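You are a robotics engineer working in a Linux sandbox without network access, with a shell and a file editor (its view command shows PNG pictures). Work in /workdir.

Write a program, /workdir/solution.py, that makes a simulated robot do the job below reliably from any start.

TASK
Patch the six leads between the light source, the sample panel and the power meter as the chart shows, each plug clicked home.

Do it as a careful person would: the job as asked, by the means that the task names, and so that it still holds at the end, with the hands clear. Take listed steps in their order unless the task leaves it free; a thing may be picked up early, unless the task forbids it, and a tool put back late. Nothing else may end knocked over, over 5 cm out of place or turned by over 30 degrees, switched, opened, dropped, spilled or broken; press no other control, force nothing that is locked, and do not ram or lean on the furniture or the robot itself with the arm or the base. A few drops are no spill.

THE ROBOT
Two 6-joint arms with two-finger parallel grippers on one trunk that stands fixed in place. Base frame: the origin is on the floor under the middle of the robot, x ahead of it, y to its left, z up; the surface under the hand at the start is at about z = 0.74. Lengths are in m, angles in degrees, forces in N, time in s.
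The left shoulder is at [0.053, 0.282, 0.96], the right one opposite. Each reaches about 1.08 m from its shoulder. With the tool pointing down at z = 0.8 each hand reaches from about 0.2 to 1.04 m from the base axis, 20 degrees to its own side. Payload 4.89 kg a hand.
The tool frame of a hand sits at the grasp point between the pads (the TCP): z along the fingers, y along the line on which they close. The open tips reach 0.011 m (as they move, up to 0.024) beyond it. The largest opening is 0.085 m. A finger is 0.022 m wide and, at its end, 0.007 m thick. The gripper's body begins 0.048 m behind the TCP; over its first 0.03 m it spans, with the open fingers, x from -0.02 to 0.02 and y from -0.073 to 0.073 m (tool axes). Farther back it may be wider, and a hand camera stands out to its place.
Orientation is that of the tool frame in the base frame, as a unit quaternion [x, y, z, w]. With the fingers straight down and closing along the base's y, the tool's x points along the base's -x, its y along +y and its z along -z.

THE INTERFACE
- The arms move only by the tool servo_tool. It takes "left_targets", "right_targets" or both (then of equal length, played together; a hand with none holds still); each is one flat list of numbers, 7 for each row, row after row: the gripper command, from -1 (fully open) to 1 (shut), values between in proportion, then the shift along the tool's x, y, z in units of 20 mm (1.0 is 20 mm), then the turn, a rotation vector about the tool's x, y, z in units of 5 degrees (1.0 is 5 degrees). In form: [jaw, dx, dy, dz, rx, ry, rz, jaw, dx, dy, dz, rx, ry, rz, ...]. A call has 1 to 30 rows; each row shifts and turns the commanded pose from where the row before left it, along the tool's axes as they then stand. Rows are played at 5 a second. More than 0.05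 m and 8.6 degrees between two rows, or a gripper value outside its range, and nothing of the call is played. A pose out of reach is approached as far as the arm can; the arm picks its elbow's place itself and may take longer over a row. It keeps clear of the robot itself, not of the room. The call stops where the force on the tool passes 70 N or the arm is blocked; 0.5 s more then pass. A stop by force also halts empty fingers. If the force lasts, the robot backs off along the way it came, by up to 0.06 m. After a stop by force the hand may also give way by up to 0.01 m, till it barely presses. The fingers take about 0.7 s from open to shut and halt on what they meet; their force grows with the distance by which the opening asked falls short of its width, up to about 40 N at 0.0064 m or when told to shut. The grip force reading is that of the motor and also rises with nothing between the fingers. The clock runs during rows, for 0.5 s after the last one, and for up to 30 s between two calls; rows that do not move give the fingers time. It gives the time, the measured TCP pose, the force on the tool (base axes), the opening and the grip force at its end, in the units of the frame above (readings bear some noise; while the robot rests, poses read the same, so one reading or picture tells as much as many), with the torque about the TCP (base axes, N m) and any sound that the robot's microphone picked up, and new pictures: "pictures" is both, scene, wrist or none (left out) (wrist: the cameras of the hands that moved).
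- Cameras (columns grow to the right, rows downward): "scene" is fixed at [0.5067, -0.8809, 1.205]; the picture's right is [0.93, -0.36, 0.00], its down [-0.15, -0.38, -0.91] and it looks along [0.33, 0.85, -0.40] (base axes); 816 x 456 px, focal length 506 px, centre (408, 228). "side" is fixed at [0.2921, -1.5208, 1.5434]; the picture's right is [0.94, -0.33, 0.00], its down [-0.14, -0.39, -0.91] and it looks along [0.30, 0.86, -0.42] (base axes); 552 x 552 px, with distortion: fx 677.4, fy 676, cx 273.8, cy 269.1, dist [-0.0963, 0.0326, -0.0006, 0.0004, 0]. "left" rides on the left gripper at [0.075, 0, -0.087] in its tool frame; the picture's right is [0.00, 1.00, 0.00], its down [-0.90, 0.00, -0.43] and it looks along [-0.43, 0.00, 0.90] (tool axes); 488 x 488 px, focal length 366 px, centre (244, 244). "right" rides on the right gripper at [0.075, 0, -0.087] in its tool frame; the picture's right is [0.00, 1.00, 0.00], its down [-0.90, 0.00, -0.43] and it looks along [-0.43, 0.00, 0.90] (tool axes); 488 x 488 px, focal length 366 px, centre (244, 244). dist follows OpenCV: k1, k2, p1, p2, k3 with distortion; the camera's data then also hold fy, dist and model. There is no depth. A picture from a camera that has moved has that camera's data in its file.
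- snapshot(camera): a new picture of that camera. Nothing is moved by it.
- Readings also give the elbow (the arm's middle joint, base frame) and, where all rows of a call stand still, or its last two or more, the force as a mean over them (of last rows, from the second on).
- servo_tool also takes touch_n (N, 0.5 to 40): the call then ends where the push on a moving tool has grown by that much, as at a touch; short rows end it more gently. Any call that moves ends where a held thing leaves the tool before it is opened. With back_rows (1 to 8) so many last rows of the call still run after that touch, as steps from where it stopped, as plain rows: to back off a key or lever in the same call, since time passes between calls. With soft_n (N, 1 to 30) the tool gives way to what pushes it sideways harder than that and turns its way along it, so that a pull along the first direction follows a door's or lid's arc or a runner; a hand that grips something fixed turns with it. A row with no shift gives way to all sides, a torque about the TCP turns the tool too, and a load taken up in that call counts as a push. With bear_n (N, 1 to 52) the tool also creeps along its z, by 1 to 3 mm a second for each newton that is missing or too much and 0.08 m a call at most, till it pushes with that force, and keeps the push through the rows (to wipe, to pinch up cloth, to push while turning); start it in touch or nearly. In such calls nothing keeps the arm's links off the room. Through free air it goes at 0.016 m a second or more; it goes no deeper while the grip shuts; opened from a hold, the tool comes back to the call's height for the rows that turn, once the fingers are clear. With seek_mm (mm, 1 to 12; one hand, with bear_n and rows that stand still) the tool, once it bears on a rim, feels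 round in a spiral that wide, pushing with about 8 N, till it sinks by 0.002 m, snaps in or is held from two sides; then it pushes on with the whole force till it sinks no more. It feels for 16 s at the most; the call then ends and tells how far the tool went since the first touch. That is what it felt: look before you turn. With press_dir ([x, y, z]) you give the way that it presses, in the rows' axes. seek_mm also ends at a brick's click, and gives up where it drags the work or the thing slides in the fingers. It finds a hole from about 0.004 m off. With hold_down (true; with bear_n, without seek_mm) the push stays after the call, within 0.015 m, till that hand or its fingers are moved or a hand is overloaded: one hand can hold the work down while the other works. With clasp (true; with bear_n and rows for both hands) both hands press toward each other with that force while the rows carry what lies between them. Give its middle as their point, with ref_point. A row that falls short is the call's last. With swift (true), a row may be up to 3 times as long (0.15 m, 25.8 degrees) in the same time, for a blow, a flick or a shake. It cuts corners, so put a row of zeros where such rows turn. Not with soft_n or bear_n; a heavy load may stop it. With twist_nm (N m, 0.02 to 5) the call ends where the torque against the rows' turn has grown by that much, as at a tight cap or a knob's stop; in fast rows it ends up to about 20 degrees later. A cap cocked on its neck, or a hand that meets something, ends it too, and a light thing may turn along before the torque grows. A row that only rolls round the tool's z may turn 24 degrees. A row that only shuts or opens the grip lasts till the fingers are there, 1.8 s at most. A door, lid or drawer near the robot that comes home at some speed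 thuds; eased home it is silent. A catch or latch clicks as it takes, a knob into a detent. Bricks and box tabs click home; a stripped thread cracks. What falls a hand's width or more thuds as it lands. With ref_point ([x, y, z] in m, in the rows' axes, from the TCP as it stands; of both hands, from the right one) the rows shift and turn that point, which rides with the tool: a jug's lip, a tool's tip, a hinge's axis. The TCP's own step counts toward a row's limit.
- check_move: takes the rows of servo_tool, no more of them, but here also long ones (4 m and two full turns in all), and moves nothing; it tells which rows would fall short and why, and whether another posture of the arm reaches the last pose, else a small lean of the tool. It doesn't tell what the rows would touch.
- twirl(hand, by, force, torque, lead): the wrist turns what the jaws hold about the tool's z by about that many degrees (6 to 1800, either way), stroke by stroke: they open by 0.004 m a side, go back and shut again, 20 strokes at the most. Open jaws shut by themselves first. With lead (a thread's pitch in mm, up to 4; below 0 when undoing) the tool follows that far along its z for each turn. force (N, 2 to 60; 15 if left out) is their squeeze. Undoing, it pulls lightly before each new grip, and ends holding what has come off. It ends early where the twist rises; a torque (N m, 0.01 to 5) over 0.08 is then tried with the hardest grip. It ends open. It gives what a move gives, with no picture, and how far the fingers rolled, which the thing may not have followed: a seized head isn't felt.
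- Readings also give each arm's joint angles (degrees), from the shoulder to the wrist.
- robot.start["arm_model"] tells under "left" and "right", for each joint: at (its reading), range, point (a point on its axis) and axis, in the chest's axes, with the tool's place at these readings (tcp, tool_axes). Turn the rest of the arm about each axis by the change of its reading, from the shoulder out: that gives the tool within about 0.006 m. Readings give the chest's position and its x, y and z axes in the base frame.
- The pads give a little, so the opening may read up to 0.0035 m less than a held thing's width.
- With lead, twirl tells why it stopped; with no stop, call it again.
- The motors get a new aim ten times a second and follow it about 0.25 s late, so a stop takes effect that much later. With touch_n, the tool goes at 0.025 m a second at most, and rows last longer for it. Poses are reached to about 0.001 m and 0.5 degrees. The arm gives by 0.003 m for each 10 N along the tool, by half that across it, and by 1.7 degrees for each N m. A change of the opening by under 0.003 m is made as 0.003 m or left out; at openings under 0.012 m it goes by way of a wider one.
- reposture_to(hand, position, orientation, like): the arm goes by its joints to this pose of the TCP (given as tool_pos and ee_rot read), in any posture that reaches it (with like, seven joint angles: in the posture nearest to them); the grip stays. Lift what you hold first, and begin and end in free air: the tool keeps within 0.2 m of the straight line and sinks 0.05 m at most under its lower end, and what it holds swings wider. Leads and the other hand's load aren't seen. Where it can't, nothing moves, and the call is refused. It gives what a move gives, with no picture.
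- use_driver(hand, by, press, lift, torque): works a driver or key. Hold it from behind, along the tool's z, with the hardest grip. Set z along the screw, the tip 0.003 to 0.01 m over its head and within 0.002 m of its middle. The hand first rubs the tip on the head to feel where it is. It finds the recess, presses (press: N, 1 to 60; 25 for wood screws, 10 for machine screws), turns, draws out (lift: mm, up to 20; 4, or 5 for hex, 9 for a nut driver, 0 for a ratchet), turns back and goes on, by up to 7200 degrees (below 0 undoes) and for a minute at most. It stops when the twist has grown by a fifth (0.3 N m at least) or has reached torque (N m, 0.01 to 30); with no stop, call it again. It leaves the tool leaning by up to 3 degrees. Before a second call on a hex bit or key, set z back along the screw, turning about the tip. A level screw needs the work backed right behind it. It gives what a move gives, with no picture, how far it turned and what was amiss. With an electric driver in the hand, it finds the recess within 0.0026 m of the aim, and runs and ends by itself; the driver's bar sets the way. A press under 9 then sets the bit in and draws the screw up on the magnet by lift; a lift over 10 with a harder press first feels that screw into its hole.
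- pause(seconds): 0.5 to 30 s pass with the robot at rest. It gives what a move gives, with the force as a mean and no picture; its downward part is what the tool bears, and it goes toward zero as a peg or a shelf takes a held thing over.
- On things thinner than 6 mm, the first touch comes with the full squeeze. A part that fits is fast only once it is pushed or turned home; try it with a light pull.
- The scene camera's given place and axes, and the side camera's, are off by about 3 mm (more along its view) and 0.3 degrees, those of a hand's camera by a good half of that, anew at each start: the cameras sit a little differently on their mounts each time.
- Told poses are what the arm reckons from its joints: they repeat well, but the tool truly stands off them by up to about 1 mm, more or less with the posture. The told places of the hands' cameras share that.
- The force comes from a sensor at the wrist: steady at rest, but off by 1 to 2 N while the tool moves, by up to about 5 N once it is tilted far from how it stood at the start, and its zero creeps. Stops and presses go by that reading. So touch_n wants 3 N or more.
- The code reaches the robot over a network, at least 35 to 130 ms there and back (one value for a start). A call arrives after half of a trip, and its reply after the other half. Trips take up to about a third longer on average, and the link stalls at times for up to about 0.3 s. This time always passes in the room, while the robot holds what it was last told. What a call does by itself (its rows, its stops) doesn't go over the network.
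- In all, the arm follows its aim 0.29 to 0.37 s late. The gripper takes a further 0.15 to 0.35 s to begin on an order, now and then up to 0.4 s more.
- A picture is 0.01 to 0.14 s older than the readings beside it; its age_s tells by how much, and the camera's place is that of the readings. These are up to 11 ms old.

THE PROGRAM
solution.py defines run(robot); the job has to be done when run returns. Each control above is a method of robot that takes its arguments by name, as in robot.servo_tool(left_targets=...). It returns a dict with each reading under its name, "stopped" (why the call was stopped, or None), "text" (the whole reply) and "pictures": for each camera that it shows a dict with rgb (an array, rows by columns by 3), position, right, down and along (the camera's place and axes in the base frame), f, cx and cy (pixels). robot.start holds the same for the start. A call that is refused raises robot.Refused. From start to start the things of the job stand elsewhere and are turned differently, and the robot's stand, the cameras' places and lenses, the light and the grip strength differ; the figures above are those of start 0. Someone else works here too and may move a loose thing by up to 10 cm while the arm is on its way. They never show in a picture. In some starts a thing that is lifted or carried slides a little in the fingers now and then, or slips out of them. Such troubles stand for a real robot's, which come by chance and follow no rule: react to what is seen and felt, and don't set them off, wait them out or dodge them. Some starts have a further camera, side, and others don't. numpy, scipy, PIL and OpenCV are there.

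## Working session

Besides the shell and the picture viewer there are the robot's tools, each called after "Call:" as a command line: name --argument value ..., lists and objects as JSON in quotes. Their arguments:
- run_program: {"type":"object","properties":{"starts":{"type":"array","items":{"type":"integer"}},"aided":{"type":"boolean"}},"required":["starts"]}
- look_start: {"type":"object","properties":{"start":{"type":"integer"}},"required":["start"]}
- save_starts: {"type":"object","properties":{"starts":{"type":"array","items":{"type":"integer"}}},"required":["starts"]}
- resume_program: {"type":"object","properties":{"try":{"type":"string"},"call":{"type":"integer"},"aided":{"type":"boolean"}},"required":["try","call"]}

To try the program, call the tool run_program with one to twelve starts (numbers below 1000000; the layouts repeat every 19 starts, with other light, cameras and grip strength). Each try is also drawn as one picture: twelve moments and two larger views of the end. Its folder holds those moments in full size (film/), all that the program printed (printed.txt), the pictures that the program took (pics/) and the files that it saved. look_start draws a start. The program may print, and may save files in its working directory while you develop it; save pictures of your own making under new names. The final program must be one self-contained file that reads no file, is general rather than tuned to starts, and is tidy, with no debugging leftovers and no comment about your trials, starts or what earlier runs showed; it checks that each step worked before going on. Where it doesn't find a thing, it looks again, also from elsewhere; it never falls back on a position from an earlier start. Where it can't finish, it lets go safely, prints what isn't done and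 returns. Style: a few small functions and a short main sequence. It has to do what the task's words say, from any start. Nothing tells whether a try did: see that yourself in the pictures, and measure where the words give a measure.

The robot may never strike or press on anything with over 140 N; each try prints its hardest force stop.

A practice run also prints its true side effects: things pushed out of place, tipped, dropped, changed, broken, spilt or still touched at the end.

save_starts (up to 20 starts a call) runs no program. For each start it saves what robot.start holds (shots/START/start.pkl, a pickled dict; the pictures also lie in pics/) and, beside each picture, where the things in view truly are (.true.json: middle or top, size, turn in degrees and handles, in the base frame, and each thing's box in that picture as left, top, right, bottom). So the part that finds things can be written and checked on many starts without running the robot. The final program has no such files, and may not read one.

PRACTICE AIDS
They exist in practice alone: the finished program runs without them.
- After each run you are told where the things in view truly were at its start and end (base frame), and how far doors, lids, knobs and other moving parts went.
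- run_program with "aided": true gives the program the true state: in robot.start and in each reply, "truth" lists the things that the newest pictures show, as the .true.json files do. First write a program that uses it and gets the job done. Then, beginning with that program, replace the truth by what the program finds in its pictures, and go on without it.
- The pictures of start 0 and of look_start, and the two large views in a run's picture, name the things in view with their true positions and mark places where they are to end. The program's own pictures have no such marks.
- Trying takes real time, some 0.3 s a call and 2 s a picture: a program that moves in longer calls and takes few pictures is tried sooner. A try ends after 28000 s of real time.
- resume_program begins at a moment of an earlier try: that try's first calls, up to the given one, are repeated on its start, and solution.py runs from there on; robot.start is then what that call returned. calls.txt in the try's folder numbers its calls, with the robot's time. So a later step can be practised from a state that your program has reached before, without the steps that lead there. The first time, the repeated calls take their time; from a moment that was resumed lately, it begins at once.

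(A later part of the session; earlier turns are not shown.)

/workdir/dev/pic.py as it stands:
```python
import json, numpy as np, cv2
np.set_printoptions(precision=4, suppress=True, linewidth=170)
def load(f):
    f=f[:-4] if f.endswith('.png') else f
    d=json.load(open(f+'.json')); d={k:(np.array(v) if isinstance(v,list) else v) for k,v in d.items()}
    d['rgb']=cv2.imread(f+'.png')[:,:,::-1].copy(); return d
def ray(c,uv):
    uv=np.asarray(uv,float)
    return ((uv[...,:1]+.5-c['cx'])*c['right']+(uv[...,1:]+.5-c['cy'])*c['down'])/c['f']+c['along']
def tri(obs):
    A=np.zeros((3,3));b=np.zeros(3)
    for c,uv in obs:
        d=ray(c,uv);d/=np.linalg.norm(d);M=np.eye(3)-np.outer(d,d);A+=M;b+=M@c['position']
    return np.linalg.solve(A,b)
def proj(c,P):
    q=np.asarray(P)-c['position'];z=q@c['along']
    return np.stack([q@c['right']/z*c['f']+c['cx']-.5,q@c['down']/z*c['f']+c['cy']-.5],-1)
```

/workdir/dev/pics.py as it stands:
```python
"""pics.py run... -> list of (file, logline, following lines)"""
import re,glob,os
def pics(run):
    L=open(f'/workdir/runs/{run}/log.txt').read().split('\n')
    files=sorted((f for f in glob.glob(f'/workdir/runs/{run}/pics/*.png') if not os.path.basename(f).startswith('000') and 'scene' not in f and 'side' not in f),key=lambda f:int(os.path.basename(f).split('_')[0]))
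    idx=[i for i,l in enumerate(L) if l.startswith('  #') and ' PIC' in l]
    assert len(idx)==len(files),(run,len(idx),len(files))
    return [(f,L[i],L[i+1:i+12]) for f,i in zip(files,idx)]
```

```bash
cd /workdir && wc -l dev/p1_core.py dev/p2_plugs.py dev/p3_job.py && cat dev/p1_core.py
```

```text
  261 dev/p1_core.py
  157 dev/p2_plugs.py
  429 dev/p3_job.py
  847 total
"""Patch six fibre leads between the light source, the sample panel and the power meter as the chart shows."""
from dataclasses import dataclass, replace

import cv2
import numpy as np
from scipy.ndimage import map_coordinates
from scipy.optimize import least_squares, minimize
from scipy.spatial.transform import Rotation

PORT_NAMES = ["A", "B", "C", "1 IN", "1 OUT", "2 IN", "2 OUT", "3 IN", "3 OUT", "X", "Y", "Z"]
HUES = {"red": (2, 10), "orange": (23, 11), "yellow": (53, 15),
        "green": (108, 30), "blue": (221, 20), "purple": (279, 25)}  # middle and half width, degrees
UP = np.array([0.0, 0.0, 1.0])

# Sizes of the equipment (m). Places along a plug count from its middle toward its tip.
BENCH, BOX_HEIGHT = 0.74, 0.112
PORT_HEIGHT, PORT_PITCH, PLATE = 0.045, 0.044, (0.030, 0.018)
PLUG_TIP, PLUG_WIDTH, PLUG_HEIGHT = 0.031, 0.014, 0.011

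# The gripper (m, degrees).
FINGERTIP, FINGER_HALF = 0.0237, 0.011
FINGER_MARK = np.array([0.0064, 0.0, 0.0169])  # the middle of the open fingers' outline, in tool axes
WIDE, STRADDLE = 0.085, 0.021
LEAN, HOVER, CARRY_STEP = 10.0, 0.07, 0.035
MOST_TRIES = 12
# Its outline astride a plug: height over the fingertips, reach ahead, reach behind and half width.
OUTLINE = np.array([(0.0, 0.011, 0.011, 0.020), (0.042, 0.013, 0.013, 0.037), (0.055, 0.020, 0.020, 0.048),
                    (0.095, 0.037, 0.037, 0.069), (0.107, 0.037, 0.037, 0.069)])
GRIPPER = np.array([(x, y, FINGERTIP - height) for height in np.arange(0.0, 0.107, 0.005)
                    for ahead, behind, half in [[np.interp(height, OUTLINE[:, 0], size) for size in OUTLINE.T[1:]]]
                    for x in np.linspace(-ahead, behind, 3) for y in np.linspace(-half, half, 9)]
                   + [(x, y, FINGERTIP - 0.108) for x in (-0.056, 0.1) for y in (-0.025, 0.025)])


class Stuck(Exception):
    """The job cannot be carried on."""


class Interrupted(Exception):
    """A move through free air was stopped."""


def heading(yaw):
    return np.array([np.cos(np.radians(yaw)), np.sin(np.radians(yaw)), 0.0])


def wrap(angle):
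    return (angle + 180.0) % 360.0 - 180.0


def frame(yaw, lean, roll=0.0):
    """Tool axes with the fingers down, leaning toward the heading yaw and rolled about that heading."""
    return Rotation.from_euler("ZXY", [yaw, roll, -lean], degrees=True).as_matrix() * [-1, 1, -1]


# ---------------------------------------------------------------- moving

class Hand:
    def __init__(self, robot, name):
        self.robot, self.name = robot, name
        self.side = 1 if name == "left" else -1
        self.jaw, self.heard = -1.0, ""
        self.camera_shift = np.zeros(3)
        self.read(robot.start)

    def read(self, reply):
        self.reply = reply
        self.position = np.array(reply[self.name + "_tool_pos"], float)
        self.axes = Rotation.from_quat(reply[self.name + "_ee_rot"]).as_matrix()
        self.force = np.array(reply[self.name + "_ft_force"], float)
        self.gap = reply[self.name + "_finger_gap"]

    @property
    def angles(self):
        yaw, roll, back = Rotation.from_matrix(self.axes * [-1, 1, -1]).as_euler("ZXY", degrees=True)
        return np.array([yaw, -back, roll])

    def set_gap(self, gap):
        """The opening that the next rows ask for."""
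        self.jaw = 1.0 - 2.0 * gap / WIDE

    def play(self, rows, picture=False, **options):
        """Play rows of (shift, turn). Only a call that feels its way may stop early."""
        for first in range(0, len(rows), 30):
            flat = [float(v) for row in rows[first:first + 30] for v in (self.jaw, *row)]
            shown = "wrist" if picture and first + 30 >= len(rows) else "none"
            self.read(self.robot.servo_tool(**{self.name + "_targets": flat}, pictures=shown, **options))
            LOG(self, len(rows), options)  #DEV
            self.heard += str(self.reply.get("heard", ""))
            if self.reply["stopped"] and options:
                return
            if self.reply["stopped"]:
                raise Interrupted(self.reply["stopped"])

    def rows(self, path, step):
        """Rows along straight lines through poses given as (position, (yaw, lean[, roll]))."""
        rows, here = [], np.r_[self.position, self.angles]
        for position, angles in path:
            there = np.r_[position, angles, 0.0][:6]
            change = there - here
            count = int(max(np.linalg.norm(change[:3]) / step, np.abs(change[3:]).sum() / 8.4)) + 1
            for k in range(count):
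                before, after = (frame(*(here + change * i / count)[3:]) for i in (k, k + 1))
                turn = Rotation.from_matrix(before.T @ after).as_rotvec(degrees=True)
                rows.append([*(change[:3] / count @ before / 0.02), *(turn / 5.0)])
            here = there
        return rows

    def move(self, *path, step=0.048, **options):
        self.play(self.rows(path, step), **options)

    def shift(self, by, **options):
        self.move((self.position + by, self.angles), **options)

    def grip(self, gap):
        self.set_gap(gap)
        self.play([[0.0] * 6])

    def look(self, *path, step=0.048):
        """Move, come to rest and take a picture with the hand's camera."""
        self.play(self.rows(path, step) + [[0.0] * 6] * 2, picture=True)
        pictures = self.reply.get("pictures") or self.robot.snapshot(camera=self.name)["pictures"]
        return View(pictures[self.name], self.camera_shift)

    def reaches(self, position, angles, spare=0.0):
        """Whether the arm gets there with its elbow still bent and its wrist within range."""
        along = frame(*angles)[:, 2]
        wrist = position - 0.242 * along - [0.06, 0.42 * self.side, 0.96]
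        radius = np.sqrt(max(wrist[0] ** 2 + wrist[1] ** 2 - 0.134 ** 2, 1e-4))
        bearing = np.degrees(np.arctan2(wrist[1], wrist[0]) + self.side * np.arctan2(0.134, radius))
        link = np.cross(along, heading(bearing + 90.0))
        link *= 0.1 / np.linalg.norm(link)
        stretch = np.hypot(radius - link @ heading(bearing), wrist[2] - link[2])
        return stretch < 0.80 - spare and abs(angles[0] - bearing) < 160.0 and abs(angles[0]) < 150.0

    def park(self):
        spot = np.array([0.58, 0.50 * self.side - 0.08, 1.03])
        if np.linalg.norm(self.position - spot) > 0.02:
            self.move((np.r_[self.position[:2], max(self.position[2], 0.90)], self.angles), (spot, (0.0, 0.0)))


# ---------------------------------------------------------------- seeing

class View:
    """A hand camera's picture, balanced so that grey things are grey, and its geometry."""

    def __init__(self, picture, shift):
        self.axes = np.array([picture[key] for key in ("right", "down", "along")], float)
        self.eye = np.array(picture["position"], float) + shift @ self.axes
        self.focal, self.middle = picture["f"], np.array([picture["cx"], picture["cy"]]) - 0.5
        rgb = cv2.GaussianBlur(np.asarray(picture["rgb"], np.float32), (0, 0), 0.6)
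        grey = (rgb.min(2) > 0.75 * rgb.max(2)) & (rgb.min(2) > 0.8 * np.median(rgb))
        self.rgb = rgb / np.median(rgb[grey] if grey.any() else rgb, axis=0)

    def pixels(self, points):
        seen = (points - self.eye) @ self.axes.T
        return seen[..., :2] / np.maximum(seen[..., 2:], 1e-3) * self.focal + self.middle

    def rays(self, pixels):
        return (pixels - self.middle) / self.focal @ self.axes[:2] + self.axes[2]

    def meet(self, pixels, point, normal):
        """Where the rays of these pixels meet a plane."""
        rays = self.rays(pixels)
        return self.eye + rays * ((point - self.eye) @ normal / (rays @ normal))[..., None]


def colour_maps(rgb):
    """How much (0 to 1) each pixel shows each lead's colour."""
    hue, saturation, value = cv2.split(cv2.cvtColor(rgb, cv2.COLOR_RGB2HSV))
    vivid = np.clip((saturation - 0.17) / 0.15, 0, 1) * np.clip((saturation * value - 0.08) / 0.08, 0, 1)
    return {name: vivid * (np.abs(wrap(hue - middle)) < width) for name, (middle, width) in HUES.items()}


def falling_edge(profile):
    """Where a run of brightness values drops most steeply."""
    drop = np.maximum(-np.diff(profile), 1e-6)
    peak = int(np.argmax(np.convolve(drop, np.ones(3), "same")))
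    near = np.arange(max(peak - 2, 0), min(peak + 3, len(drop)))
    return near @ drop[near] / drop[near].sum() + 0.5


def calibrate(hand, views):
    """Correct the told place of the hand's camera by where its last views show the wide open fingers."""
    grey, view = np.max([view.rgb.mean(2) for view in views], axis=0).clip(0, 0.85), views[-1]
    tips, insides = [], []
    for image in (grey, grey[:, ::-1]):
        column = int(140 - falling_edge(image[330:352, 140:95:-1].mean(0)))
        tips.append(280 + falling_edge(image[280:318, column - 18:column - 10].mean(1)))
        insides.append(140 - falling_edge(image[int(tips[-1]) + 38:int(tips[-1]) + 47, 140:95:-1].mean(0)))
    left, right = insides[0], grey.shape[1] - 1 - insides[1]
    depth = WIDE * view.focal / (right - left)
    slopes = (np.array([(left + right) / 2, np.mean(tips)]) - view.middle) / view.focal
    seen = np.r_[slopes * [depth, depth - 0.009], depth]
    shift = view.axes @ (hand.position + hand.axes @ FINGER_MARK - view.eye) - seen
    LOGV("fingers", np.round(tips, 1), round(left, 1), round(right, 1), shift * 1000)  #DEV
    if abs(tips[0] - tips[1]) < 2.5 and np.abs(shift).max() < 0.010:
        hand.camera_shift = hand.camera_shift + shift
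        for view in views:
            view.eye = view.eye + shift @ view.axes


def find_plates(view):
    """Pixels and rough places of the dark plates that surround the sockets."""
    grey = view.rgb.mean(2)
    dark = grey < 0.6 * cv2.morphologyEx(grey, cv2.MORPH_CLOSE, np.ones((45, 45)))
    dark = cv2.morphologyEx(dark.astype(np.uint8), cv2.MORPH_CLOSE, np.ones((2, 2)))
    found = []
    for outline in cv2.findContours(dark, cv2.RETR_LIST, cv2.CHAIN_APPROX_NONE)[0]:
        area, moments = -cv2.contourArea(outline, True), cv2.moments(outline)
        if area < 150 or area < 0.85 * cv2.contourArea(cv2.convexHull(outline)):
            continue
        pixel = np.array([moments["m10"], moments["m01"]]) / moments["m00"] - 1.0
        if view.rays(pixel)[2] > -0.15 or outline.min() < 2 or outline.max() > grey.shape[0] - 3:
            continue
        place = view.meet(pixel, UP * (BENCH + PORT_HEIGHT), UP)
        size = np.ptp(view.meet(outline[:, 0].astype(float), place, heading(0.0)), axis=0)[1:]
        if np.all(np.abs(size / PLATE - 1) < (0.2, 0.25)):
            found.append((pixel, place))
    return found


def find_sockets(view):
    """Places of the sockets that a view shows in runs of three; their spacing gives the distance."""
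    def places(pose):
        return pose[:3] + np.outer([1, 0, -1], PORT_PITCH * heading(pose[3] + 90.0))

    plates, found = sorted(find_plates(view), key=lambda plate: -plate[1][1]), []
    for run in zip(plates, plates[1:], plates[2:]):
        pixels, rough = (np.array(values) for values in zip(*run))
        fit = least_squares(lambda pose: (view.pixels(places(pose)) - pixels).ravel(), np.r_[rough[1], 0.0],
                            x_scale=[0.001, 0.001, 0.001, 1.0])
        if np.abs(fit.fun).max() < 1.0 and np.linalg.norm(fit.x[:3] - rough[1]) < 0.02:
            found += list(places(fit.x))
    return found


def read_chart(view):
    """The colours of the lines that end at the chart's twelve port marks, from A to Z, or None."""
    value = view.rgb.max(2)
    mark = value < 0.5 * cv2.morphologyEx(value, cv2.MORPH_CLOSE, np.ones((15, 15)))
    beyond = np.any([np.roll(mark, -rows, axis=0) for rows in (2, 3, 4)], axis=0)  # the picture is upside down
    ends, names = [], []
    for name, colour in colour_maps(view.rgb).items():
        line = cv2.morphologyEx((colour > 0.7).astype(np.uint8), cv2.MORPH_OPEN, np.ones((7, 1)))
        tips = cv2.dilate(line & beyond, np.ones((5, 5)))
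        middles = cv2.connectedComponentsWithStats(tips)[3][1:]
        ends += list(middles)
        names += [name] * len(middles)
    ends = np.reshape(ends, (-1, 2))
    for first in ends:
        for last in ends[ends[:, 0] < first[0] - 120]:
            slope = (last[1] - first[1]) / (last[0] - first[0])
            off = np.abs(ends[:, 1] - first[1] - slope * (ends[:, 0] - first[0]))
            row = np.flatnonzero((off < 3.5) & (ends[:, 0] <= first[0]) & (ends[:, 0] >= last[0]))
            row = row[np.argsort(-ends[row, 0])]
            colours = [names[i] for i in row]
            if sorted(colours) == sorted(2 * list(HUES)) and set(np.argsort(np.diff(ends[row, 0]))[:2]) == {2, 8}:
                return colours
    return None
```

```bash
cd /workdir && cat dev/p2_plugs.py
```

```text
@dataclass
class Plug:
    """A lying plug (or a stretch of its lead): its middle and the heading of its tip."""
    colour: str
    place: np.ndarray
    yaw: float
    score: float = 0.0

    def points(self, along, across):
        """A grid of points on the level of its axis, given in mm from its middle."""
        along, across = (grid.reshape(-1, 1) / 1000 for grid in np.meshgrid(along, across))
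        return self.place + along * heading(self.yaw) + across * heading(self.yaw + 90.0)

    def moved(self, along):
        return replace(self, place=self.place + along * heading(self.yaw))

    def distance(self, other):
        return np.linalg.norm(self.place - other.place)


def pattern(*patches):
    """Points (along, across, above; mm) and weights for patches given by two spans, a height and a weight."""
    rows = []
    for along, across, height, weight in patches:
        patch = [(a, side * b, height) for a in np.arange(along[0], along[1] + 1, 2)
                 for b in np.linspace(*across, 3) for side in (-1, 1)]
        rows += [(*point, weight / len(patch)) for point in patch]
    return np.array(rows)


COLOUR_PATTERN = pattern(((-10, 18), (0, 5), 5.5, 0.6), ((-8, 16), (0, 6), 0, 0.4), ((-8, 16), (8, 12), 0, -0.5),
                         ((20, 28), (0, 4), 5, -0.3), ((-18, -12), (0, 2), 4.5, -0.15), ((-40, -34), (0, 1), -1, 0.15))
DARK_PATTERN = pattern(((20, 30), (0, 5), 4.5, 0.4), ((-28, -12), (0, 2), 2, 0.4),
                       ((-28, -18), (6, 8), 0, -0.3), ((37, 41), (0, 3), 0, -0.2))


class BenchMap:
    """A part of the bench as if seen from straight above, in cells of 1 mm."""

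    def __init__(self, view, low, high):
        self.view, self.corner = view, np.r_[low, BENCH + PLUG_HEIGHT / 2]
        x, y = np.meshgrid(*(np.arange(a, b, 0.001) for a, b in zip(low, high)), indexing="ij")
        pixels = view.pixels(np.dstack([x, y, np.full_like(x, self.corner[2])])).astype(np.float32)
        rgb = cv2.remap(view.rgb, pixels, None, cv2.INTER_LINEAR, borderValue=(0.8, 0.8, 0.8))
        self.colours = {name: cv2.GaussianBlur(layer, (0, 0), 1.0) for name, layer in colour_maps(rgb).items()}
        self.vivid = np.sum(list(self.colours.values()), axis=0)
        value = rgb.max(2)
        ground = cv2.morphologyEx(value, cv2.MORPH_CLOSE, np.ones((27, 27)))
        self.dark = cv2.GaussianBlur(np.clip((0.7 - value / ground) / 0.25, 0, 1), (0, 0), 1.0) * (1 - self.vivid)

    def values(self, layer, points):
        """The layer where these points appear in it."""
        eye = self.view.eye
        flat = eye + (points - eye) * ((self.corner[2] - eye[2]) / (points[:, 2:] - eye[2]))
        return map_coordinates(layer, (flat - self.corner)[:, :2].T * 1000, order=1)

    def match(self, plug):
        """How well the map shows a plug at this pose."""
        axes = np.array([heading(plug.yaw), heading(plug.yaw + 90.0), UP]) / 1000
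        return sum(self.values(layer, plug.place + marks[:, :3] @ axes) @ marks[:, 3]
                   for layer, marks in ((self.colours[plug.colour], COLOUR_PATTERN), (self.dark, DARK_PATTERN)))

    def fit(self, colour, cell):
        """The best pose for a plug whose housing lies at this cell."""
        def plug_at(pose):
            return Plug(colour, self.corner + np.r_[pose[:2], 0] / 1000, wrap(3 * pose[2])).moved(-0.004)

        def misfit(pose):
            return -self.match(plug_at(pose))

        rough = min((np.r_[cell, yaw / 3] for yaw in range(0, 360, 10)), key=misfit)
        best = min((minimize(misfit, pose, method="Nelder-Mead",
                             options={"initial_simplex": pose + 3 * np.eye(4, 3), "xatol": 0.15, "fatol": 0.002})
                    for pose in (rough, rough + [0, 0, 60])), key=lambda result: result.fun)
        return replace(plug_at(best.x), score=-best.fun)

    def plugs(self, colour):
        """The plugs of one colour that are wholly in view, the clearest first."""
        solid, found = cv2.GaussianBlur(self.colours[colour], (0, 0), 6.0), []
        for _ in range(6):
            if solid.max() < 0.40:
                break
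            cell = np.unravel_index(np.argmax(solid), solid.shape)
            plug = self.fit(colour, cell)
            cv2.circle(solid, (int(cell[1]), int(cell[0])), 13, 0.0, -1)
            ends = self.view.pixels(plug.points([-28, 28], [0])) - self.view.middle
            if plug.score > 0.85 and np.abs(ends).max() < self.view.middle[0]:
                found.append(plug)
        found.sort(key=lambda plug: -plug.score)
        return [plug for k, plug in enumerate(found) if all(plug.distance(better) > 0.013 for better in found[:k])]

    def crossed(self, plug):
        """Whether a cable of another colour runs over the plug's housing."""
        top = plug.points(np.arange(-9, 19), [-4, -2, 0, 2, 4]) + UP * PLUG_HEIGHT / 2
        return np.mean(self.values(self.vivid, top) - self.values(self.colours[plug.colour], top)) > 0.04

    def handles(self, plug):
        """Other places to take the lead by, with their distance ahead of the plug's middle: nose, boot and cable."""
        found = [(0.031, plug.moved(0.031)), (-0.024, plug.moved(-0.024))]
        here = plug.moved(-0.031)
        for step in range(1, 34):
            ways = [replace(here, yaw=here.yaw + turn).moved(-0.005) for turn in (0, -8, 8, -16, 16, -27, 27, -40, 40)]
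            seen = [self.values(self.colours[plug.colour], way.points([-9, -6, -3, 0, 3], [0])).mean() for way in ways]
            if max(seen) < 0.15:
                break
            here = ways[int(np.argmax(seen - 0.015 * np.arange(len(ways))))]
            if step > 2:
                found.append((-0.031 - 0.005 * step, here))
        return found


@dataclass
class Hold:
    """How a plug sits in the fingers: its middle in tool axes, and the lean of the tool that makes it level."""
    middle: np.ndarray
    lean: float

    def point(self, along, across=0.0, above=0.0):
        return self.middle + np.array([along, across, above]) @ frame(0.0, self.lean)

    def pose(self, tip, yaw):
        """The tool's pose that puts the plug's tip there, level and pointing along yaw."""
        return tip - frame(yaw, self.lean) @ self.point(PLUG_TIP), (yaw, self.lean)

    def fit_to_insert(self):
        ahead = (frame(0.0, self.lean) @ (self.middle - [0.0, 0.0, FINGERTIP]))[0]
        return -0.004 < ahead < 0.012 and 4.0 < self.lean < 28.0


def measure_hold(hand, view, colour, expected):
    """The hold as the picture shows it; None if the plug is gone or another cable has come along."""
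    def pixel(hold, *mark):
        return view.pixels(hand.position + hand.axes @ hold.point(*mark))

    def hold_at(change):
        return Hold(expected.point(0.0015 * change[0], 0.0, 0.001 * change[1]), expected.lean + 4.0 * change[2])

    column = int(round(pixel(expected, 0.0)[0]))
    strip = view.rgb[:, column - 2:column + 3].mean(1, keepdims=True)
    coloured, light = colour_maps(strip)[colour][:, 0] > 0.5, (2 * strip.max(2) - strip.min(2))[:, 0]
    runs = np.flatnonzero(np.diff(np.r_[0, coloured | (light > 0.75), 0])).reshape(-1, 2)
    housings = [run for run in runs if 235 < run[0] < 340 and 35 < run[1] - run[0] < 95 and coloured[slice(*run)].mean() > 0.25]
    if not housings:
        LOGV("no hold", runs.tolist())  #DEV
        return None
    rows = [row - 5 + falling_edge(sign * light[row - 5:row + 5]) for row, sign in zip(housings[0], (-1, 1))]
    edges = [(-0.011, 0.0, 0.0042), (0.019, 0.0, 0.0052)]
    fit = least_squares(lambda change: np.r_[np.subtract([pixel(hold_at(change), *edge)[1] for edge in edges], rows), change],
                        np.zeros(3))
    hold, maps = hold_at(fit.x), colour_maps(view.rgb)
    top = np.array([pixel(hold, along, across * (0.008 if along < 0.019 else 0.005), 0.005)
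                    for along in np.arange(-0.009, 0.03, 0.001) for across in np.linspace(-1, 1, 17)])
    foreign = map_coordinates(sum(maps.values()) - maps[colour], top.T[::-1], order=1).mean()
    LOGV("hold", colour, np.round(rows, 1), fit.x * [1.5, 1, 4], fit.fun[:2], f"foreign {foreign:.3f}")  #DEV
    return hold if foreign < 0.015 else None
```

```bash
cd /workdir && cat dev/p3_job.py; cat dev/devlog.py; cat dev/build.sh
```

```text
# ---------------------------------------------------------------- the station

@dataclass
class Port:
    name: str
    places: dict  # as each hand sees it
    yaw: float = 0.0
    colour: str = ""
    patched: bool = False
    tries: int = 0

    @property
    def place(self):
        return np.mean(list(self.places.values()), axis=0)

    def ahead(self, hand, distance):
        """The point this far in front of the socket."""
        seen = self.places.get(hand.name, self.place)
        return np.r_[seen[:2], BENCH + PORT_HEIGHT] - distance * heading(self.yaw)


def group_sockets(seen):
    """The twelve ports from left to right, from each hand's sightings; None unless they make up the three boxes."""
    sideways = np.sort([place[1] for places in seen.values() for place in places])[::-1]
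    groups = np.split(sideways, np.flatnonzero(np.diff(sideways) < -PORT_PITCH / 2) + 1)
    if len(groups) != len(PORT_NAMES):
        return None
    ports = []
    for name, group in zip(PORT_NAMES, groups):
        near = {hand: [place for place in places if group[-1] <= place[1] <= group[0]] for hand, places in seen.items()}
        ports.append(Port(name, {hand: np.median(places, axis=0) for hand, places in near.items() if places}))
    for box in (ports[:3], ports[3:9], ports[9:]):
        row = box[0].place - box[-1].place
        if abs(np.linalg.norm(row) - PORT_PITCH * (len(box) - 1)) > 0.01:
            return None
        for port in box:
            port.yaw = np.degrees(np.arctan2(-row[0], row[1]))
    return ports


def find_ports(hands):
    """Look along the fronts of the boxes with both hands, from other distances too if need be."""
    seen = {hand.name: [] for hand in hands}
    for forward in (0.76, 0.81, 0.70):
        for hand, other in (hands, hands[::-1]):
            other.park()
            hand.set_gap(WIDE)
            views = [hand.look((np.array([forward, hand.side * y - 0.08, 0.93]), (0.0, 35.0))) for y in (0.34, 0.19, 0.04)]
            calibrate(hand, views)
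            seen[hand.name] += [place for view in views for place in find_sockets(view)]
        ports = group_sockets(seen)
        if ports:
            LOGV(*(f"{port.name} {port.yaw:.1f} {port.places}\n" for port in ports))  #DEV
            return ports
    raise Stuck("the twelve sockets were not found")


def assign_colours(hand, ports):
    middle = np.mean([port.place for port in ports], axis=0)
    for back, aside, lean in ((0.13, 0.03, 65), (0.17, -0.06, 62), (0.17, 0.12, 62), (0.09, 0.0, 68), (0.22, 0.03, 70)):
        colours = read_chart(hand.look((np.array([middle[0] - back, middle[1] + aside, 1.0]), (0.0, lean))))
        if colours:
            for port, colour in zip(ports, colours):
                port.colour = colour
            return
    raise Stuck("the chart could not be read")


class Station:
    """The ports, and what was last seen of the loose plugs in front of them."""

    def __init__(self, ports):
        self.ports = ports
        self.face = min(port.place[0] for port in ports)
        self.middle = np.mean([port.place[1] for port in ports])
        self.plugs, self.maps = [], []

    def open_ports(self, colour=None):
        return [port for port in self.ports if not port.patched and colour in (None, port.colour)]

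    def others(self, plug):
        return [other for other in self.plugs if other.colour != plug.colour or other.distance(plug) > 0.015]

    def map_around(self, view, place, size):
        return BenchMap(view, place[:2] - size, np.minimum(place[:2] + size, [self.face - 0.002, np.inf]))

    def loose_plugs(self, bench, colour):
        """The map's plugs of this colour, without those that sit in a port."""
        seated = [bench.view.meet(bench.view.pixels(port.place - 0.02 * heading(port.yaw)), bench.corner, UP)
                  for port in self.ports if port.patched and port.colour == colour]
        return [plug for plug in bench.plugs(colour) if all(np.linalg.norm(plug.place - spot) > 0.015 for spot in seated)]

    def survey(self, hand):
        """Find the loose plugs from above; look from further places as long as some are missing."""
        self.plugs, self.maps = [], []
        hand.set_gap(WIDE)
        for back, aside, roll in ((0.19, 0.0, 0), (0.19, 0.0, -22), (0.19, 0.0, 22), (0.28, 0.1 * hand.side, 0)):
            spot = np.array([self.face - back, self.middle + aside, 1.11])
            while not hand.reaches(spot, (0.0, 0.0, roll)):
                spot[1] += 0.02 * hand.side
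            view = hand.look((spot, (0.0, 0.0, roll + np.degrees(np.arctan2(self.middle + aside - spot[1], 0.45)))))
            self.maps.append(self.map_around(view, np.array([self.face, self.middle]), np.array([0.36, 0.55])))
            for colour in HUES:
                known = [plug for plug in self.plugs if plug.colour == colour]
                wanted = len(self.open_ports(colour)) - len(known)
                if wanted:
                    self.plugs += [plug for plug in self.loose_plugs(self.maps[-1], colour)
                                   if all(plug.distance(other) > 0.015 for other in known)][:wanted]
            if len(self.plugs) == len(self.open_ports()):
                break
        LOGV("survey", *(f"{p.colour[0]}({p.place[0]:.3f},{p.place[1]:.3f},{p.yaw:.0f},{p.score:.1f})" for p in self.plugs))  #DEV

    def has_room(self, pose, loose=()):
        """Whether the gripper can come down to this pose beside the boxes, the seated plugs and these loose ones."""
        points = pose[0] + GRIPPER @ frame(*pose[1]).T
        hit = (points[:, 0] > self.face - 0.003) & (points[:, 2] < BENCH + BOX_HEIGHT)
        for port in self.ports:
            offset = points - port.place
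            hit |= port.patched & (offset[:, 0] > -0.055) & (np.abs(offset[:, 1]) < 0.012) & (offset[:, 2] < 0.009)
        for plug in loose:
            offset = points - plug.moved(0.004).place
            hit |= ((np.abs(offset @ heading(plug.yaw)) < 0.027) & (np.abs(offset @ heading(plug.yaw + 90.0)) < 0.006)
                    & (offset[:, 2] < PLUG_HEIGHT / 2))
        return not hit.any()

    def best_spot(self, plug, spots, usable):
        """The clearest and nearest of these places to lay the plug in, among those that are usable."""
        def cost(spot):
            patch = spot.points(np.arange(-35, 40, 3), np.arange(-21, 22, 3))
            return (3 * max(bench.values(bench.vivid, patch).mean() for bench in self.maps) + 0.7 * spot.distance(plug)
                    + abs(wrap(spot.yaw - plug.yaw)) / 2000 + sum(spot.distance(other) < 0.06 for other in others))

        others = self.others(plug)
        on_bench = [spot for spot in spots if 0.08 < self.face - spot.place[0] < 0.215 and abs(spot.place[1] - self.middle) < 0.33]
        return next((spot for spot in sorted(on_bench, key=cost) if usable(spot) and self.has_room(above(spot, 0.0), others)), None)

    def free_spot(self, plug, hands, yaws):
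        """A clear place for a held plug where all these hands can take it."""
        spots = [Plug(plug.colour, np.array([self.face - back, self.middle + aside, plug.place[2]]), yaw)
                 for back in np.arange(0.09, 0.215, 0.02) for aside in np.arange(-0.32, 0.33, 0.02) for yaw in yaws]
        spot = self.best_spot(plug, spots, lambda spot: all(hand.reaches(*above(spot, HOVER), 0.015) for hand in hands))
        return spot or replace(plug, place=np.r_[self.face - 0.15, plug.place[1:]])


# ---------------------------------------------------------------- handling loose plugs

def above(plug, height, lean=LEAN):
    """The pose with the fingers astride a lying plug and their lowest edge this high over the bench."""
    tips = np.r_[plug.place[:2], BENCH + height + FINGER_HALF * np.sin(np.radians(lean))]
    return tips - FINGERTIP * frame(plug.yaw, lean)[:, 2], (plug.yaw, lean)


def come_down(hand, plug, height, lean=LEAN):
    """Feel for the bench astride a plug and stay this high over it; false if the fingers land on something."""
    hand.move(above(plug, 0.018, lean))
    hand.move(above(plug, -0.003, lean), touch_n=4)
    landed = hand.position[2] - above(plug, 0.0, lean)[0][2]
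    LOGV("touch", round(landed * 1000, 1))  #DEV
    if landed < 0.006:
        hand.move(above(plug, max(height, landed + 0.0005), lean))
    return landed < 0.006


def let_go(hand):
    hand.grip(STRADDLE + 0.002)
    hand.shift(0.07 * UP)


def lifted(hand, station):
    """The first pose of a carry: above the seated plugs and away from the boxes."""
    return np.array([min(hand.position[0], station.face - 0.07), hand.position[1], BENCH + 0.09]), hand.angles


def lay_down(hand, station, hold, spot):
    tip = spot.moved(PLUG_TIP).place
    path = [hold.pose(tip + height * UP, spot.yaw) for height in (0.06, 0.014)]
    hand.move(lifted(hand, station), *path, step=CARRY_STEP)
    hand.move(hold.pose(tip - 0.003 * UP, spot.yaw), touch_n=3)
    let_go(hand)


def put_back(hand, station):
    """Set down whatever the fingers hold, clear of the boxes."""
    if hand.jaw > 0.99 and hand.gap > 0.002:
        hand.shift([min(0.0, station.face - 0.115 - hand.position[0]), 0.0, 0.0], touch_n=15)
        hand.shift(UP * (BENCH + FINGERTIP - hand.position[2]), touch_n=3)
    let_go(hand)


def close_look(hand, station, plug):
    """The plug as seen from just above it (None if it is no longer there), and the map around it."""
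    hand.set_gap(STRADDLE)
    bench = station.map_around(hand.look(above(plug, HOVER + 0.05), above(plug, HOVER)), plug.place, 0.08)
    same = [seen for seen in station.loose_plugs(bench, plug.colour)
            if seen.distance(plug) < 0.02 and abs(wrap(seen.yaw - plug.yaw)) < 20]
    LOGV("close", *(f"({p.place[0]:.4f},{p.place[1]:.4f},{p.yaw:.1f},{p.score:.2f},{bench.crossed(p)})" for p in same))  #DEV
    return (same[0] if same else None), bench


def drag_pose(plug):
    """The pose with the rear edge of the shut fingertips on the plug's housing."""
    top = plug.moved(0.004).place + [0.002, 0.0, PLUG_HEIGHT / 2]
    return top - frame(0.0, 20.0) @ [FINGER_HALF, 0.0, FINGERTIP], (0.0, 20.0)


def drag_out(hand, station, plug):
    """Slide a plug away from the boxes under the fingertips, till the gripper fits around it."""
    position, angles = drag_pose(plug)
    distance = next(by for by in np.arange(0.01, 0.2, 0.005)
                    if station.has_room(above(replace(plug, place=plug.place - [by, 0.0, 0.0]), 0.0)))
    hand.set_gap(0.0)
    hand.move((position + [-0.01, 0.0, 0.10], angles), (position + 0.05 * UP, angles))
    hand.move((position + 0.012 * UP, angles))
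    hand.move((position - 0.006 * UP, angles), touch_n=3)
    rows = hand.rows([(hand.position - [distance + 0.012, 0.0, 0.0], angles)], 0.006)
    hand.play([[0.0] * 6] * 2 + rows, bear_n=6, press_dir=(-UP @ hand.axes).tolist())
    hand.shift(0.08 * UP)


def tow(hand, station, plug, attempt):
    """Pull a plug that can't be gripped where it lies into the clear, by its nose, its boot or its cable."""
    def gripped(handle):
        return replace(handle, yaw=(handle.yaw + 90.0) % 180.0 - 90.0)

    def clutter(option):
        along, handle = option
        beside = bench.values(bench.vivid, handle.points(np.arange(-10, 11, 2), [-17, -14, -11, -8, -5, 5, 8, 11, 14, 17]))
        over = [bench.values(layer, handle.points(np.arange(-10, 11), [-2, 0, 2])) for layer in (bench.vivid, bench.colours[plug.colour])]
        return beside.mean() + np.mean(over[0] - over[1]) + abs(along)

    def end_of_pull(spot):
        return replace(spot.moved(along), yaw=grip.yaw + wrap(spot.yaw - handle.yaw))

    hand.set_gap(STRADDLE)
    post = np.array([min(plug.place[0] - 0.02, station.face - 0.09), plug.place[1], BENCH + 0.2])
    bench = station.map_around(hand.look((post, (0.0, 0.0))), plug.place, 0.2)
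    plug = min(station.loose_plugs(bench, plug.colour), key=plug.distance, default=plug)
    options = [(along, handle) for along, handle in sorted(bench.handles(plug), key=clutter)
               if hand.reaches(*above(gripped(handle), HOVER, 0.0))
               and station.has_room(above(gripped(handle), 0.0, 0.0), station.others(plug))]
    for along, handle in options[attempt % 3:] + options[:attempt % 3]:
        grip = gripped(handle)
        spots = [replace(plug, yaw=yaw).moved(np.sign(along) * by) for yaw in range(-120, 121, 15) for by in (0.06, 0.09, 0.12)]
        spot = station.best_spot(plug, spots, lambda spot: hand.reaches(*above(end_of_pull(spot), 0.02, 0.0))
                                 and station.has_room(above(end_of_pull(spot), 0.0, 0.0))
                                 and end_of_pull(spot).place[0] > station.face - 0.26)
        if spot:
            LOGV("tow", round(along, 3), handle, spot)  #DEV
            hand.move(above(grip, HOVER + 0.03, 0.0), above(grip, HOVER, 0.0))
            if come_down(hand, grip, 0.0035 if along > -0.03 else 0.0, 0.0):
                hand.grip(0.0)
                hand.move(above(grip, 0.014, 0.0), above(end_of_pull(spot), 0.014, 0.0), step=0.01, touch_n=10)
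                hand.shift(-0.02 * UP, touch_n=3)
            let_go(hand)
            return


def roll_flat(hand, station, plug):
    """Take a plug that lies on its side by its upper edge, and tip it over in a clear place."""
    hand.grip(STRADDLE)
    hand.move(above(plug, 0.0075))
    hand.grip(0.0)
    spot = station.free_spot(plug, [hand], [0.0])
    spot.place[0] = min(spot.place[0], station.face - 0.11)
    angles = (0.0, LEAN, -48.0 * hand.side)
    foot = spot.place - frame(*angles) @ [0.0, 0.0, FINGERTIP]
    hand.move(lifted(hand, station), (foot + 0.07 * UP, angles[:2]), (foot + 0.03 * UP, angles), step=CARRY_STEP)
    hand.move((foot, angles), touch_n=3)
    hand.shift(0.002 * UP)
    hand.grip(PLUG_HEIGHT + 0.005)
    hand.move((hand.position - 0.02 * hand.axes[:, 2], angles), (hand.position + 0.09 * UP, angles[:2]), step=0.01)


def pick(hand, station, plug):
    """Take a plug by the sides of its housing and lift it; how it sits in the fingers, or None if it is left."""
    if come_down(hand, plug, 0.0035):
        hand.grip(0.0)
        if abs(hand.gap - PLUG_WIDTH - 0.0004) < 0.001:
            spot, hold = (hand.position, hand.angles), Hold((plug.place - hand.position) @ hand.axes * [1, 0, 1], hand.angles[1])
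            hold = measure_hold(hand, hand.look(lifted(hand, station), step=CARRY_STEP), plug.colour, hold)
            if hold:
                return hold
            hand.move((spot[0] + 0.015 * UP, spot[1]))
            hand.move(spot, touch_n=3)
        elif abs(hand.gap - PLUG_HEIGHT - 0.0004) < 0.001:
            LOGV("roll")  #DEV
            roll_flat(hand, station, plug)
            return None
    LOGV("pick failed")  #DEV
    let_go(hand)
    return None


# ---------------------------------------------------------------- plugging in

def press_home(hand, port):
    """Push a plug that sticks in its socket the rest of the way, with the fingers behind its housing."""
    behind = port.ahead(hand, 0.058) - 0.003 * UP - frame(port.yaw, LEAN) @ [0.0, 0.0, FINGERTIP]
    hand.set_gap(STRADDLE)
    hand.move((behind + 0.07 * UP, (port.yaw, LEAN)), (behind + 0.02 * UP, (port.yaw, LEAN)))
    hand.move((behind, (port.yaw, LEAN)), touch_n=6)
    hand.grip(0.0095)
    hand.shift(0.024 * heading(port.yaw), step=0.003, touch_n=40)
    hand.shift(-0.006 * heading(port.yaw))
    let_go(hand)


def push_in(hand, hold, port, seek):
    """Feed the held plug into the socket and push it till it latches; how deep its tip is then."""
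    def depth():
        return (hand.position + hand.axes @ hold.point(PLUG_TIP) - port.ahead(hand, 0.0)) @ forward

    forward = heading(port.yaw)
    hand.move(*(hold.pose(port.ahead(hand, distance), port.yaw) for distance in (0.012, 0.004)), step=0.012)
    hand.move(hold.pose(port.ahead(hand, -0.007), port.yaw), step=0.003, touch_n=12)
    LOGV("fed", round(depth() * 1000, 1))  #DEV
    if depth() < 0.003:
        hand.play([[0.0] * 6] * 3, bear_n=10, seek_mm=seek, press_dir=(forward @ hand.axes).tolist())
        LOGV("sought", round(depth() * 1000, 1))  #DEV
        if depth() < 0.002:
            return depth()
    tip = hand.position + hand.axes @ hold.point(PLUG_TIP)
    hand.move(hold.pose(tip + (0.0165 - depth()) * forward, port.yaw), step=0.003, touch_n=36)
    LOGV("pushed", port.name, hand.heard, round(depth() * 1000, 1))  #DEV
    hand.shift(min(0.0, 0.012 - depth()) * forward)
    return depth()


def insert(hand, station, hold, port):
    """Carry the held plug to its port and click it home; lay it down again if it won't go in."""
    waiting = port.ahead(hand, 0.03) + 0.02 * UP
    path = [hold.pose(waiting - 0.025 * heading(port.yaw), port.yaw)]
    for seek in (4, 7):
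        seen = measure_hold(hand, hand.look(*path, hold.pose(waiting, port.yaw), step=CARRY_STEP), port.colour, hold)
        if not seen or not seen.fit_to_insert():
            break
        hold, hand.heard = seen, ""
        entered = push_in(hand, hold, port, seek) > 0.005
        if entered or "snap" in hand.heard:
            let_go(hand)
            if "snap" not in hand.heard:
                LOGV("press home")  #DEV
                press_home(hand, port)
            port.patched = "snap" in hand.heard
            return
        path = [(hand.position - 0.025 * heading(port.yaw), hand.angles)]
    lying = Plug(port.colour, np.r_[hand.position[:2], BENCH + PLUG_HEIGHT / 2], port.yaw)
    lay_down(hand, station, hold, station.free_spot(lying, [hand], [0.0]))


# ---------------------------------------------------------------- the job

def serves(hand, port):
    return hand.reaches(port.place + [-0.02, 0.0, 0.03], (port.yaw, LEAN))


def choose(station, hands, last):
    """The next plug, its port and the hand to take it: first those beside the boxes, then lead by lead."""
    def direct(plug, port, hands):
        return any(hand.reaches(*above(plug, HOVER)) and serves(hand, port) for hand in hands)

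    options = []
    for plug in station.plugs:
        others, ports, clearance = station.others(plug), station.open_ports(plug.colour), station.face - plug.place[0]
        for port in ports:
            buried = sum(other.place[0] > station.face - 0.11 and abs(other.place[1] - port.place[1]) < 0.04 for other in others)
            relays = sum(not direct(mate, rest, hands) for mate in others if mate.colour == plug.colour
                         for rest in ports if rest is not port)
            for hand in hands:
                if port.tries < MOST_TRIES and hand.reaches(*above(replace(plug, yaw=0.0), HOVER), 0.02):
                    cost = (clearance - 0.3 * (clearance < 0.072) + 0.05 * abs(plug.place[1] - port.place[1]) + 0.04 * buried
                            + 0.08 * (relays + (not direct(plug, port, [hand]))) + 0.1 * (not hand.reaches(*above(plug, HOVER)))
                            + 0.06 * max(port.tries - 3, 0) - 0.15 * (plug.colour == last[1].colour) + 0.01 * (hand is not last[2]))
                    options.append((cost, plug, port, hand))
    if not options:
        raise Stuck("no further plug can be found, reached and pushed home")
    return min(options, key=lambda option: option[0])[1:]


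def work_on(station, plug, port, hand, other):
    """One step toward patching a port: free the plug, hand it on or plug it in."""
    LOGV("JOB", plug.colour, port.name, hand.name)  #DEV
    other.park()
    port.tries += 1
    if not station.has_room(above(plug, 0.0)) and station.has_room(drag_pose(plug)) and port.tries % 4:
        LOGV("drag")  #DEV
        drag_out(hand, station, plug)
        return
    if hand.reaches(*above(plug, HOVER)) and station.has_room(above(plug, 0.0), station.others(plug)):
        seen, bench = close_look(hand, station, plug)
        if not seen and port.tries % 3:
            return
        hold = seen and not bench.crossed(seen) and pick(hand, station, seen)
        if hold and serves(hand, port):
            insert(hand, station, hold, port)
        elif hold:
            LOGV("relay")  #DEV
            lay_down(hand, station, hold, station.free_spot(seen, [hand, other], [seen.yaw, seen.yaw / 2, 0.0]))
        if hold or hand.gap < STRADDLE - 0.002:
            return
    tow(hand, station, plug, port.tries)


def patch_all(station, hands):
    job = (None, Port("", {}), hands[1])
    while station.open_ports():
        station.survey(job[2])
        job = choose(station, hands, job)
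        try:
            work_on(station, *job, hands[job[2] is hands[0]])
        except Interrupted as trouble:
            LOGV("interrupted", trouble)  #DEV
            put_back(job[2], station)


def run(robot):
    hands, ports = [Hand(robot, "left"), Hand(robot, "right")], []
    try:
        ports = find_ports(hands)
        assign_colours(hands[1], ports)
        patch_all(Station(ports), hands)
    except (Stuck, Interrupted, robot.Refused) as trouble:
        print("Stopped:", trouble)
    for hand in hands:
        hand.park()
    missing = [port.name for port in ports if not port.patched] if ports else PORT_NAMES
    print("Not patched: " + ", ".join(missing) if missing else "All six leads are patched.")


np.set_printoptions(precision=4, suppress=True, linewidth=200)
_LOGFILE = open('log.txt', 'w')
def LOGV(*a):
    print(*a, file=_LOGFILE, flush=True)
def LOG(hand, n, options):
    r = hand.reply
    extra = [l for l in r['text'].split('\n') if not l.startswith(('left', 'right', 'chest', 't:'))]
    LOG.calls += 1
    LOGV(f"  #{LOG.calls} t={r['t']} {hand.name[0]} n={n} p={hand.position} a={hand.angles.round(1)} f={hand.force} g={hand.gap*1000:.1f}",
          {k: v for k, v in options.items() if k != 'press_dir'} or '', 'PIC' if r.get('pictures') else '',
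          ' | '.join(e.replace('the force on the tool changed by as much as was asked; the commanded pose now lies on the row\'s line, as far along as the tool got','TOUCH')[:260] for e in extra), r.get('heard') or '')
LOG.calls = 0
cd /workdir && cat dev/p1_core.py dev/p2_plugs.py dev/p3_job.py dev/devlog.py > solution.py && python3 -c "compile(open('solution.py').read(),'s','exec')"
```

```bash
cd /workdir && cat dev/t12.py; cat dev/off.py; nproc; ls runs | tail -20
```

```text
exec(open('/workdir/dev/off.py').read())
for s in (0,1,3,4):
    run=f'010_start{s}'; last=None
    L=open(f'runs/{run}/log.txt').read().split('\n')
    for f,h,v,nx in views(run):
        if nx[0].startswith('close') and '(' in nx[0]:
            old=nums(nx[0].split('(')[1].split(')')[0]); t=time.time()
            B=BenchMap(v,old[:2]-.08,old[:2]+.08)
            P=min((p for c in HUES for p in B.plugs(c)),key=lambda p:np.linalg.norm(p.place[:2]-old[:2]))
            i=[k for k,l in enumerate(L) if l==nx[0]][0]
            g=next((l for l in L[i:i+8] if l.startswith('  #') and 'g=14' in l),None)
            last=(P,state(g)) if g else None
            d=(P.place[:2]-old[:2])*1e3
            msg=f'{s}:{f[-14:-4]} {P.colour} sc {P.score:.2f} shift along {d@heading(P.yaw)[:2]:.1f} across {d@heading(P.yaw+90)[:2]:.1f} yaw {P.yaw:.0f} crossed {B.crossed(P)}'
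            if B.crossed(P): print(msg)
        if nx[0].startswith('hold') and last:
            P,g=last; print(msg,end=' ')
            measure_hold(h,v,P.colour,Hold((P.place-g.position)@g.axes*[1,0,1],g.angles[1]))
import sys, glob, pickle, json, time, os, re
sys.path.insert(0,'/workdir/dev')
from pic import load
from pics import pics
os.chdir('/tmp'); exec(open('/workdir/solution.py').read()); os.chdir('/workdir')
def LOGV(*a): print(*a)
class Rb: start=pickle.load(open('/workdir/shots/0/start.pkl','rb'))
def nums(s): return np.array([float(x) for x in s.replace(',',' ').split()])
def state(line):
    h=Hand(Rb,'left' if line.split()[2]=='l' else 'right')
    h.position=nums(re.search(r'p=\[(.*?)\]',line)[1]); h.axes=frame(*nums(re.search(r'a=\[(.*?)\]',line)[1])); return h
def shifts(run):
    L=[l for l in open(f'/workdir/runs/{run}/log.txt') if l.startswith('fingers')]
    return {n:nums(re.findall(r'\[(.*?)\]',l)[-1])/1000 for n,l in zip(('left','right'),L)}
def views(run):
    S=shifts(run)
    for f,l,nx in pics(run):
        h=state(l); yield f,h,View(load(f),S[h.name]),nx
2
002_start0
003_start0
004_start0
005_start0
006_start0
007_start0
008_start0
009_start1
009_start13
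009_start17
009_start3
009_start4
009_start6
009_start7
009_start9
010_start0
010_start1
010_start3
010_start4
```

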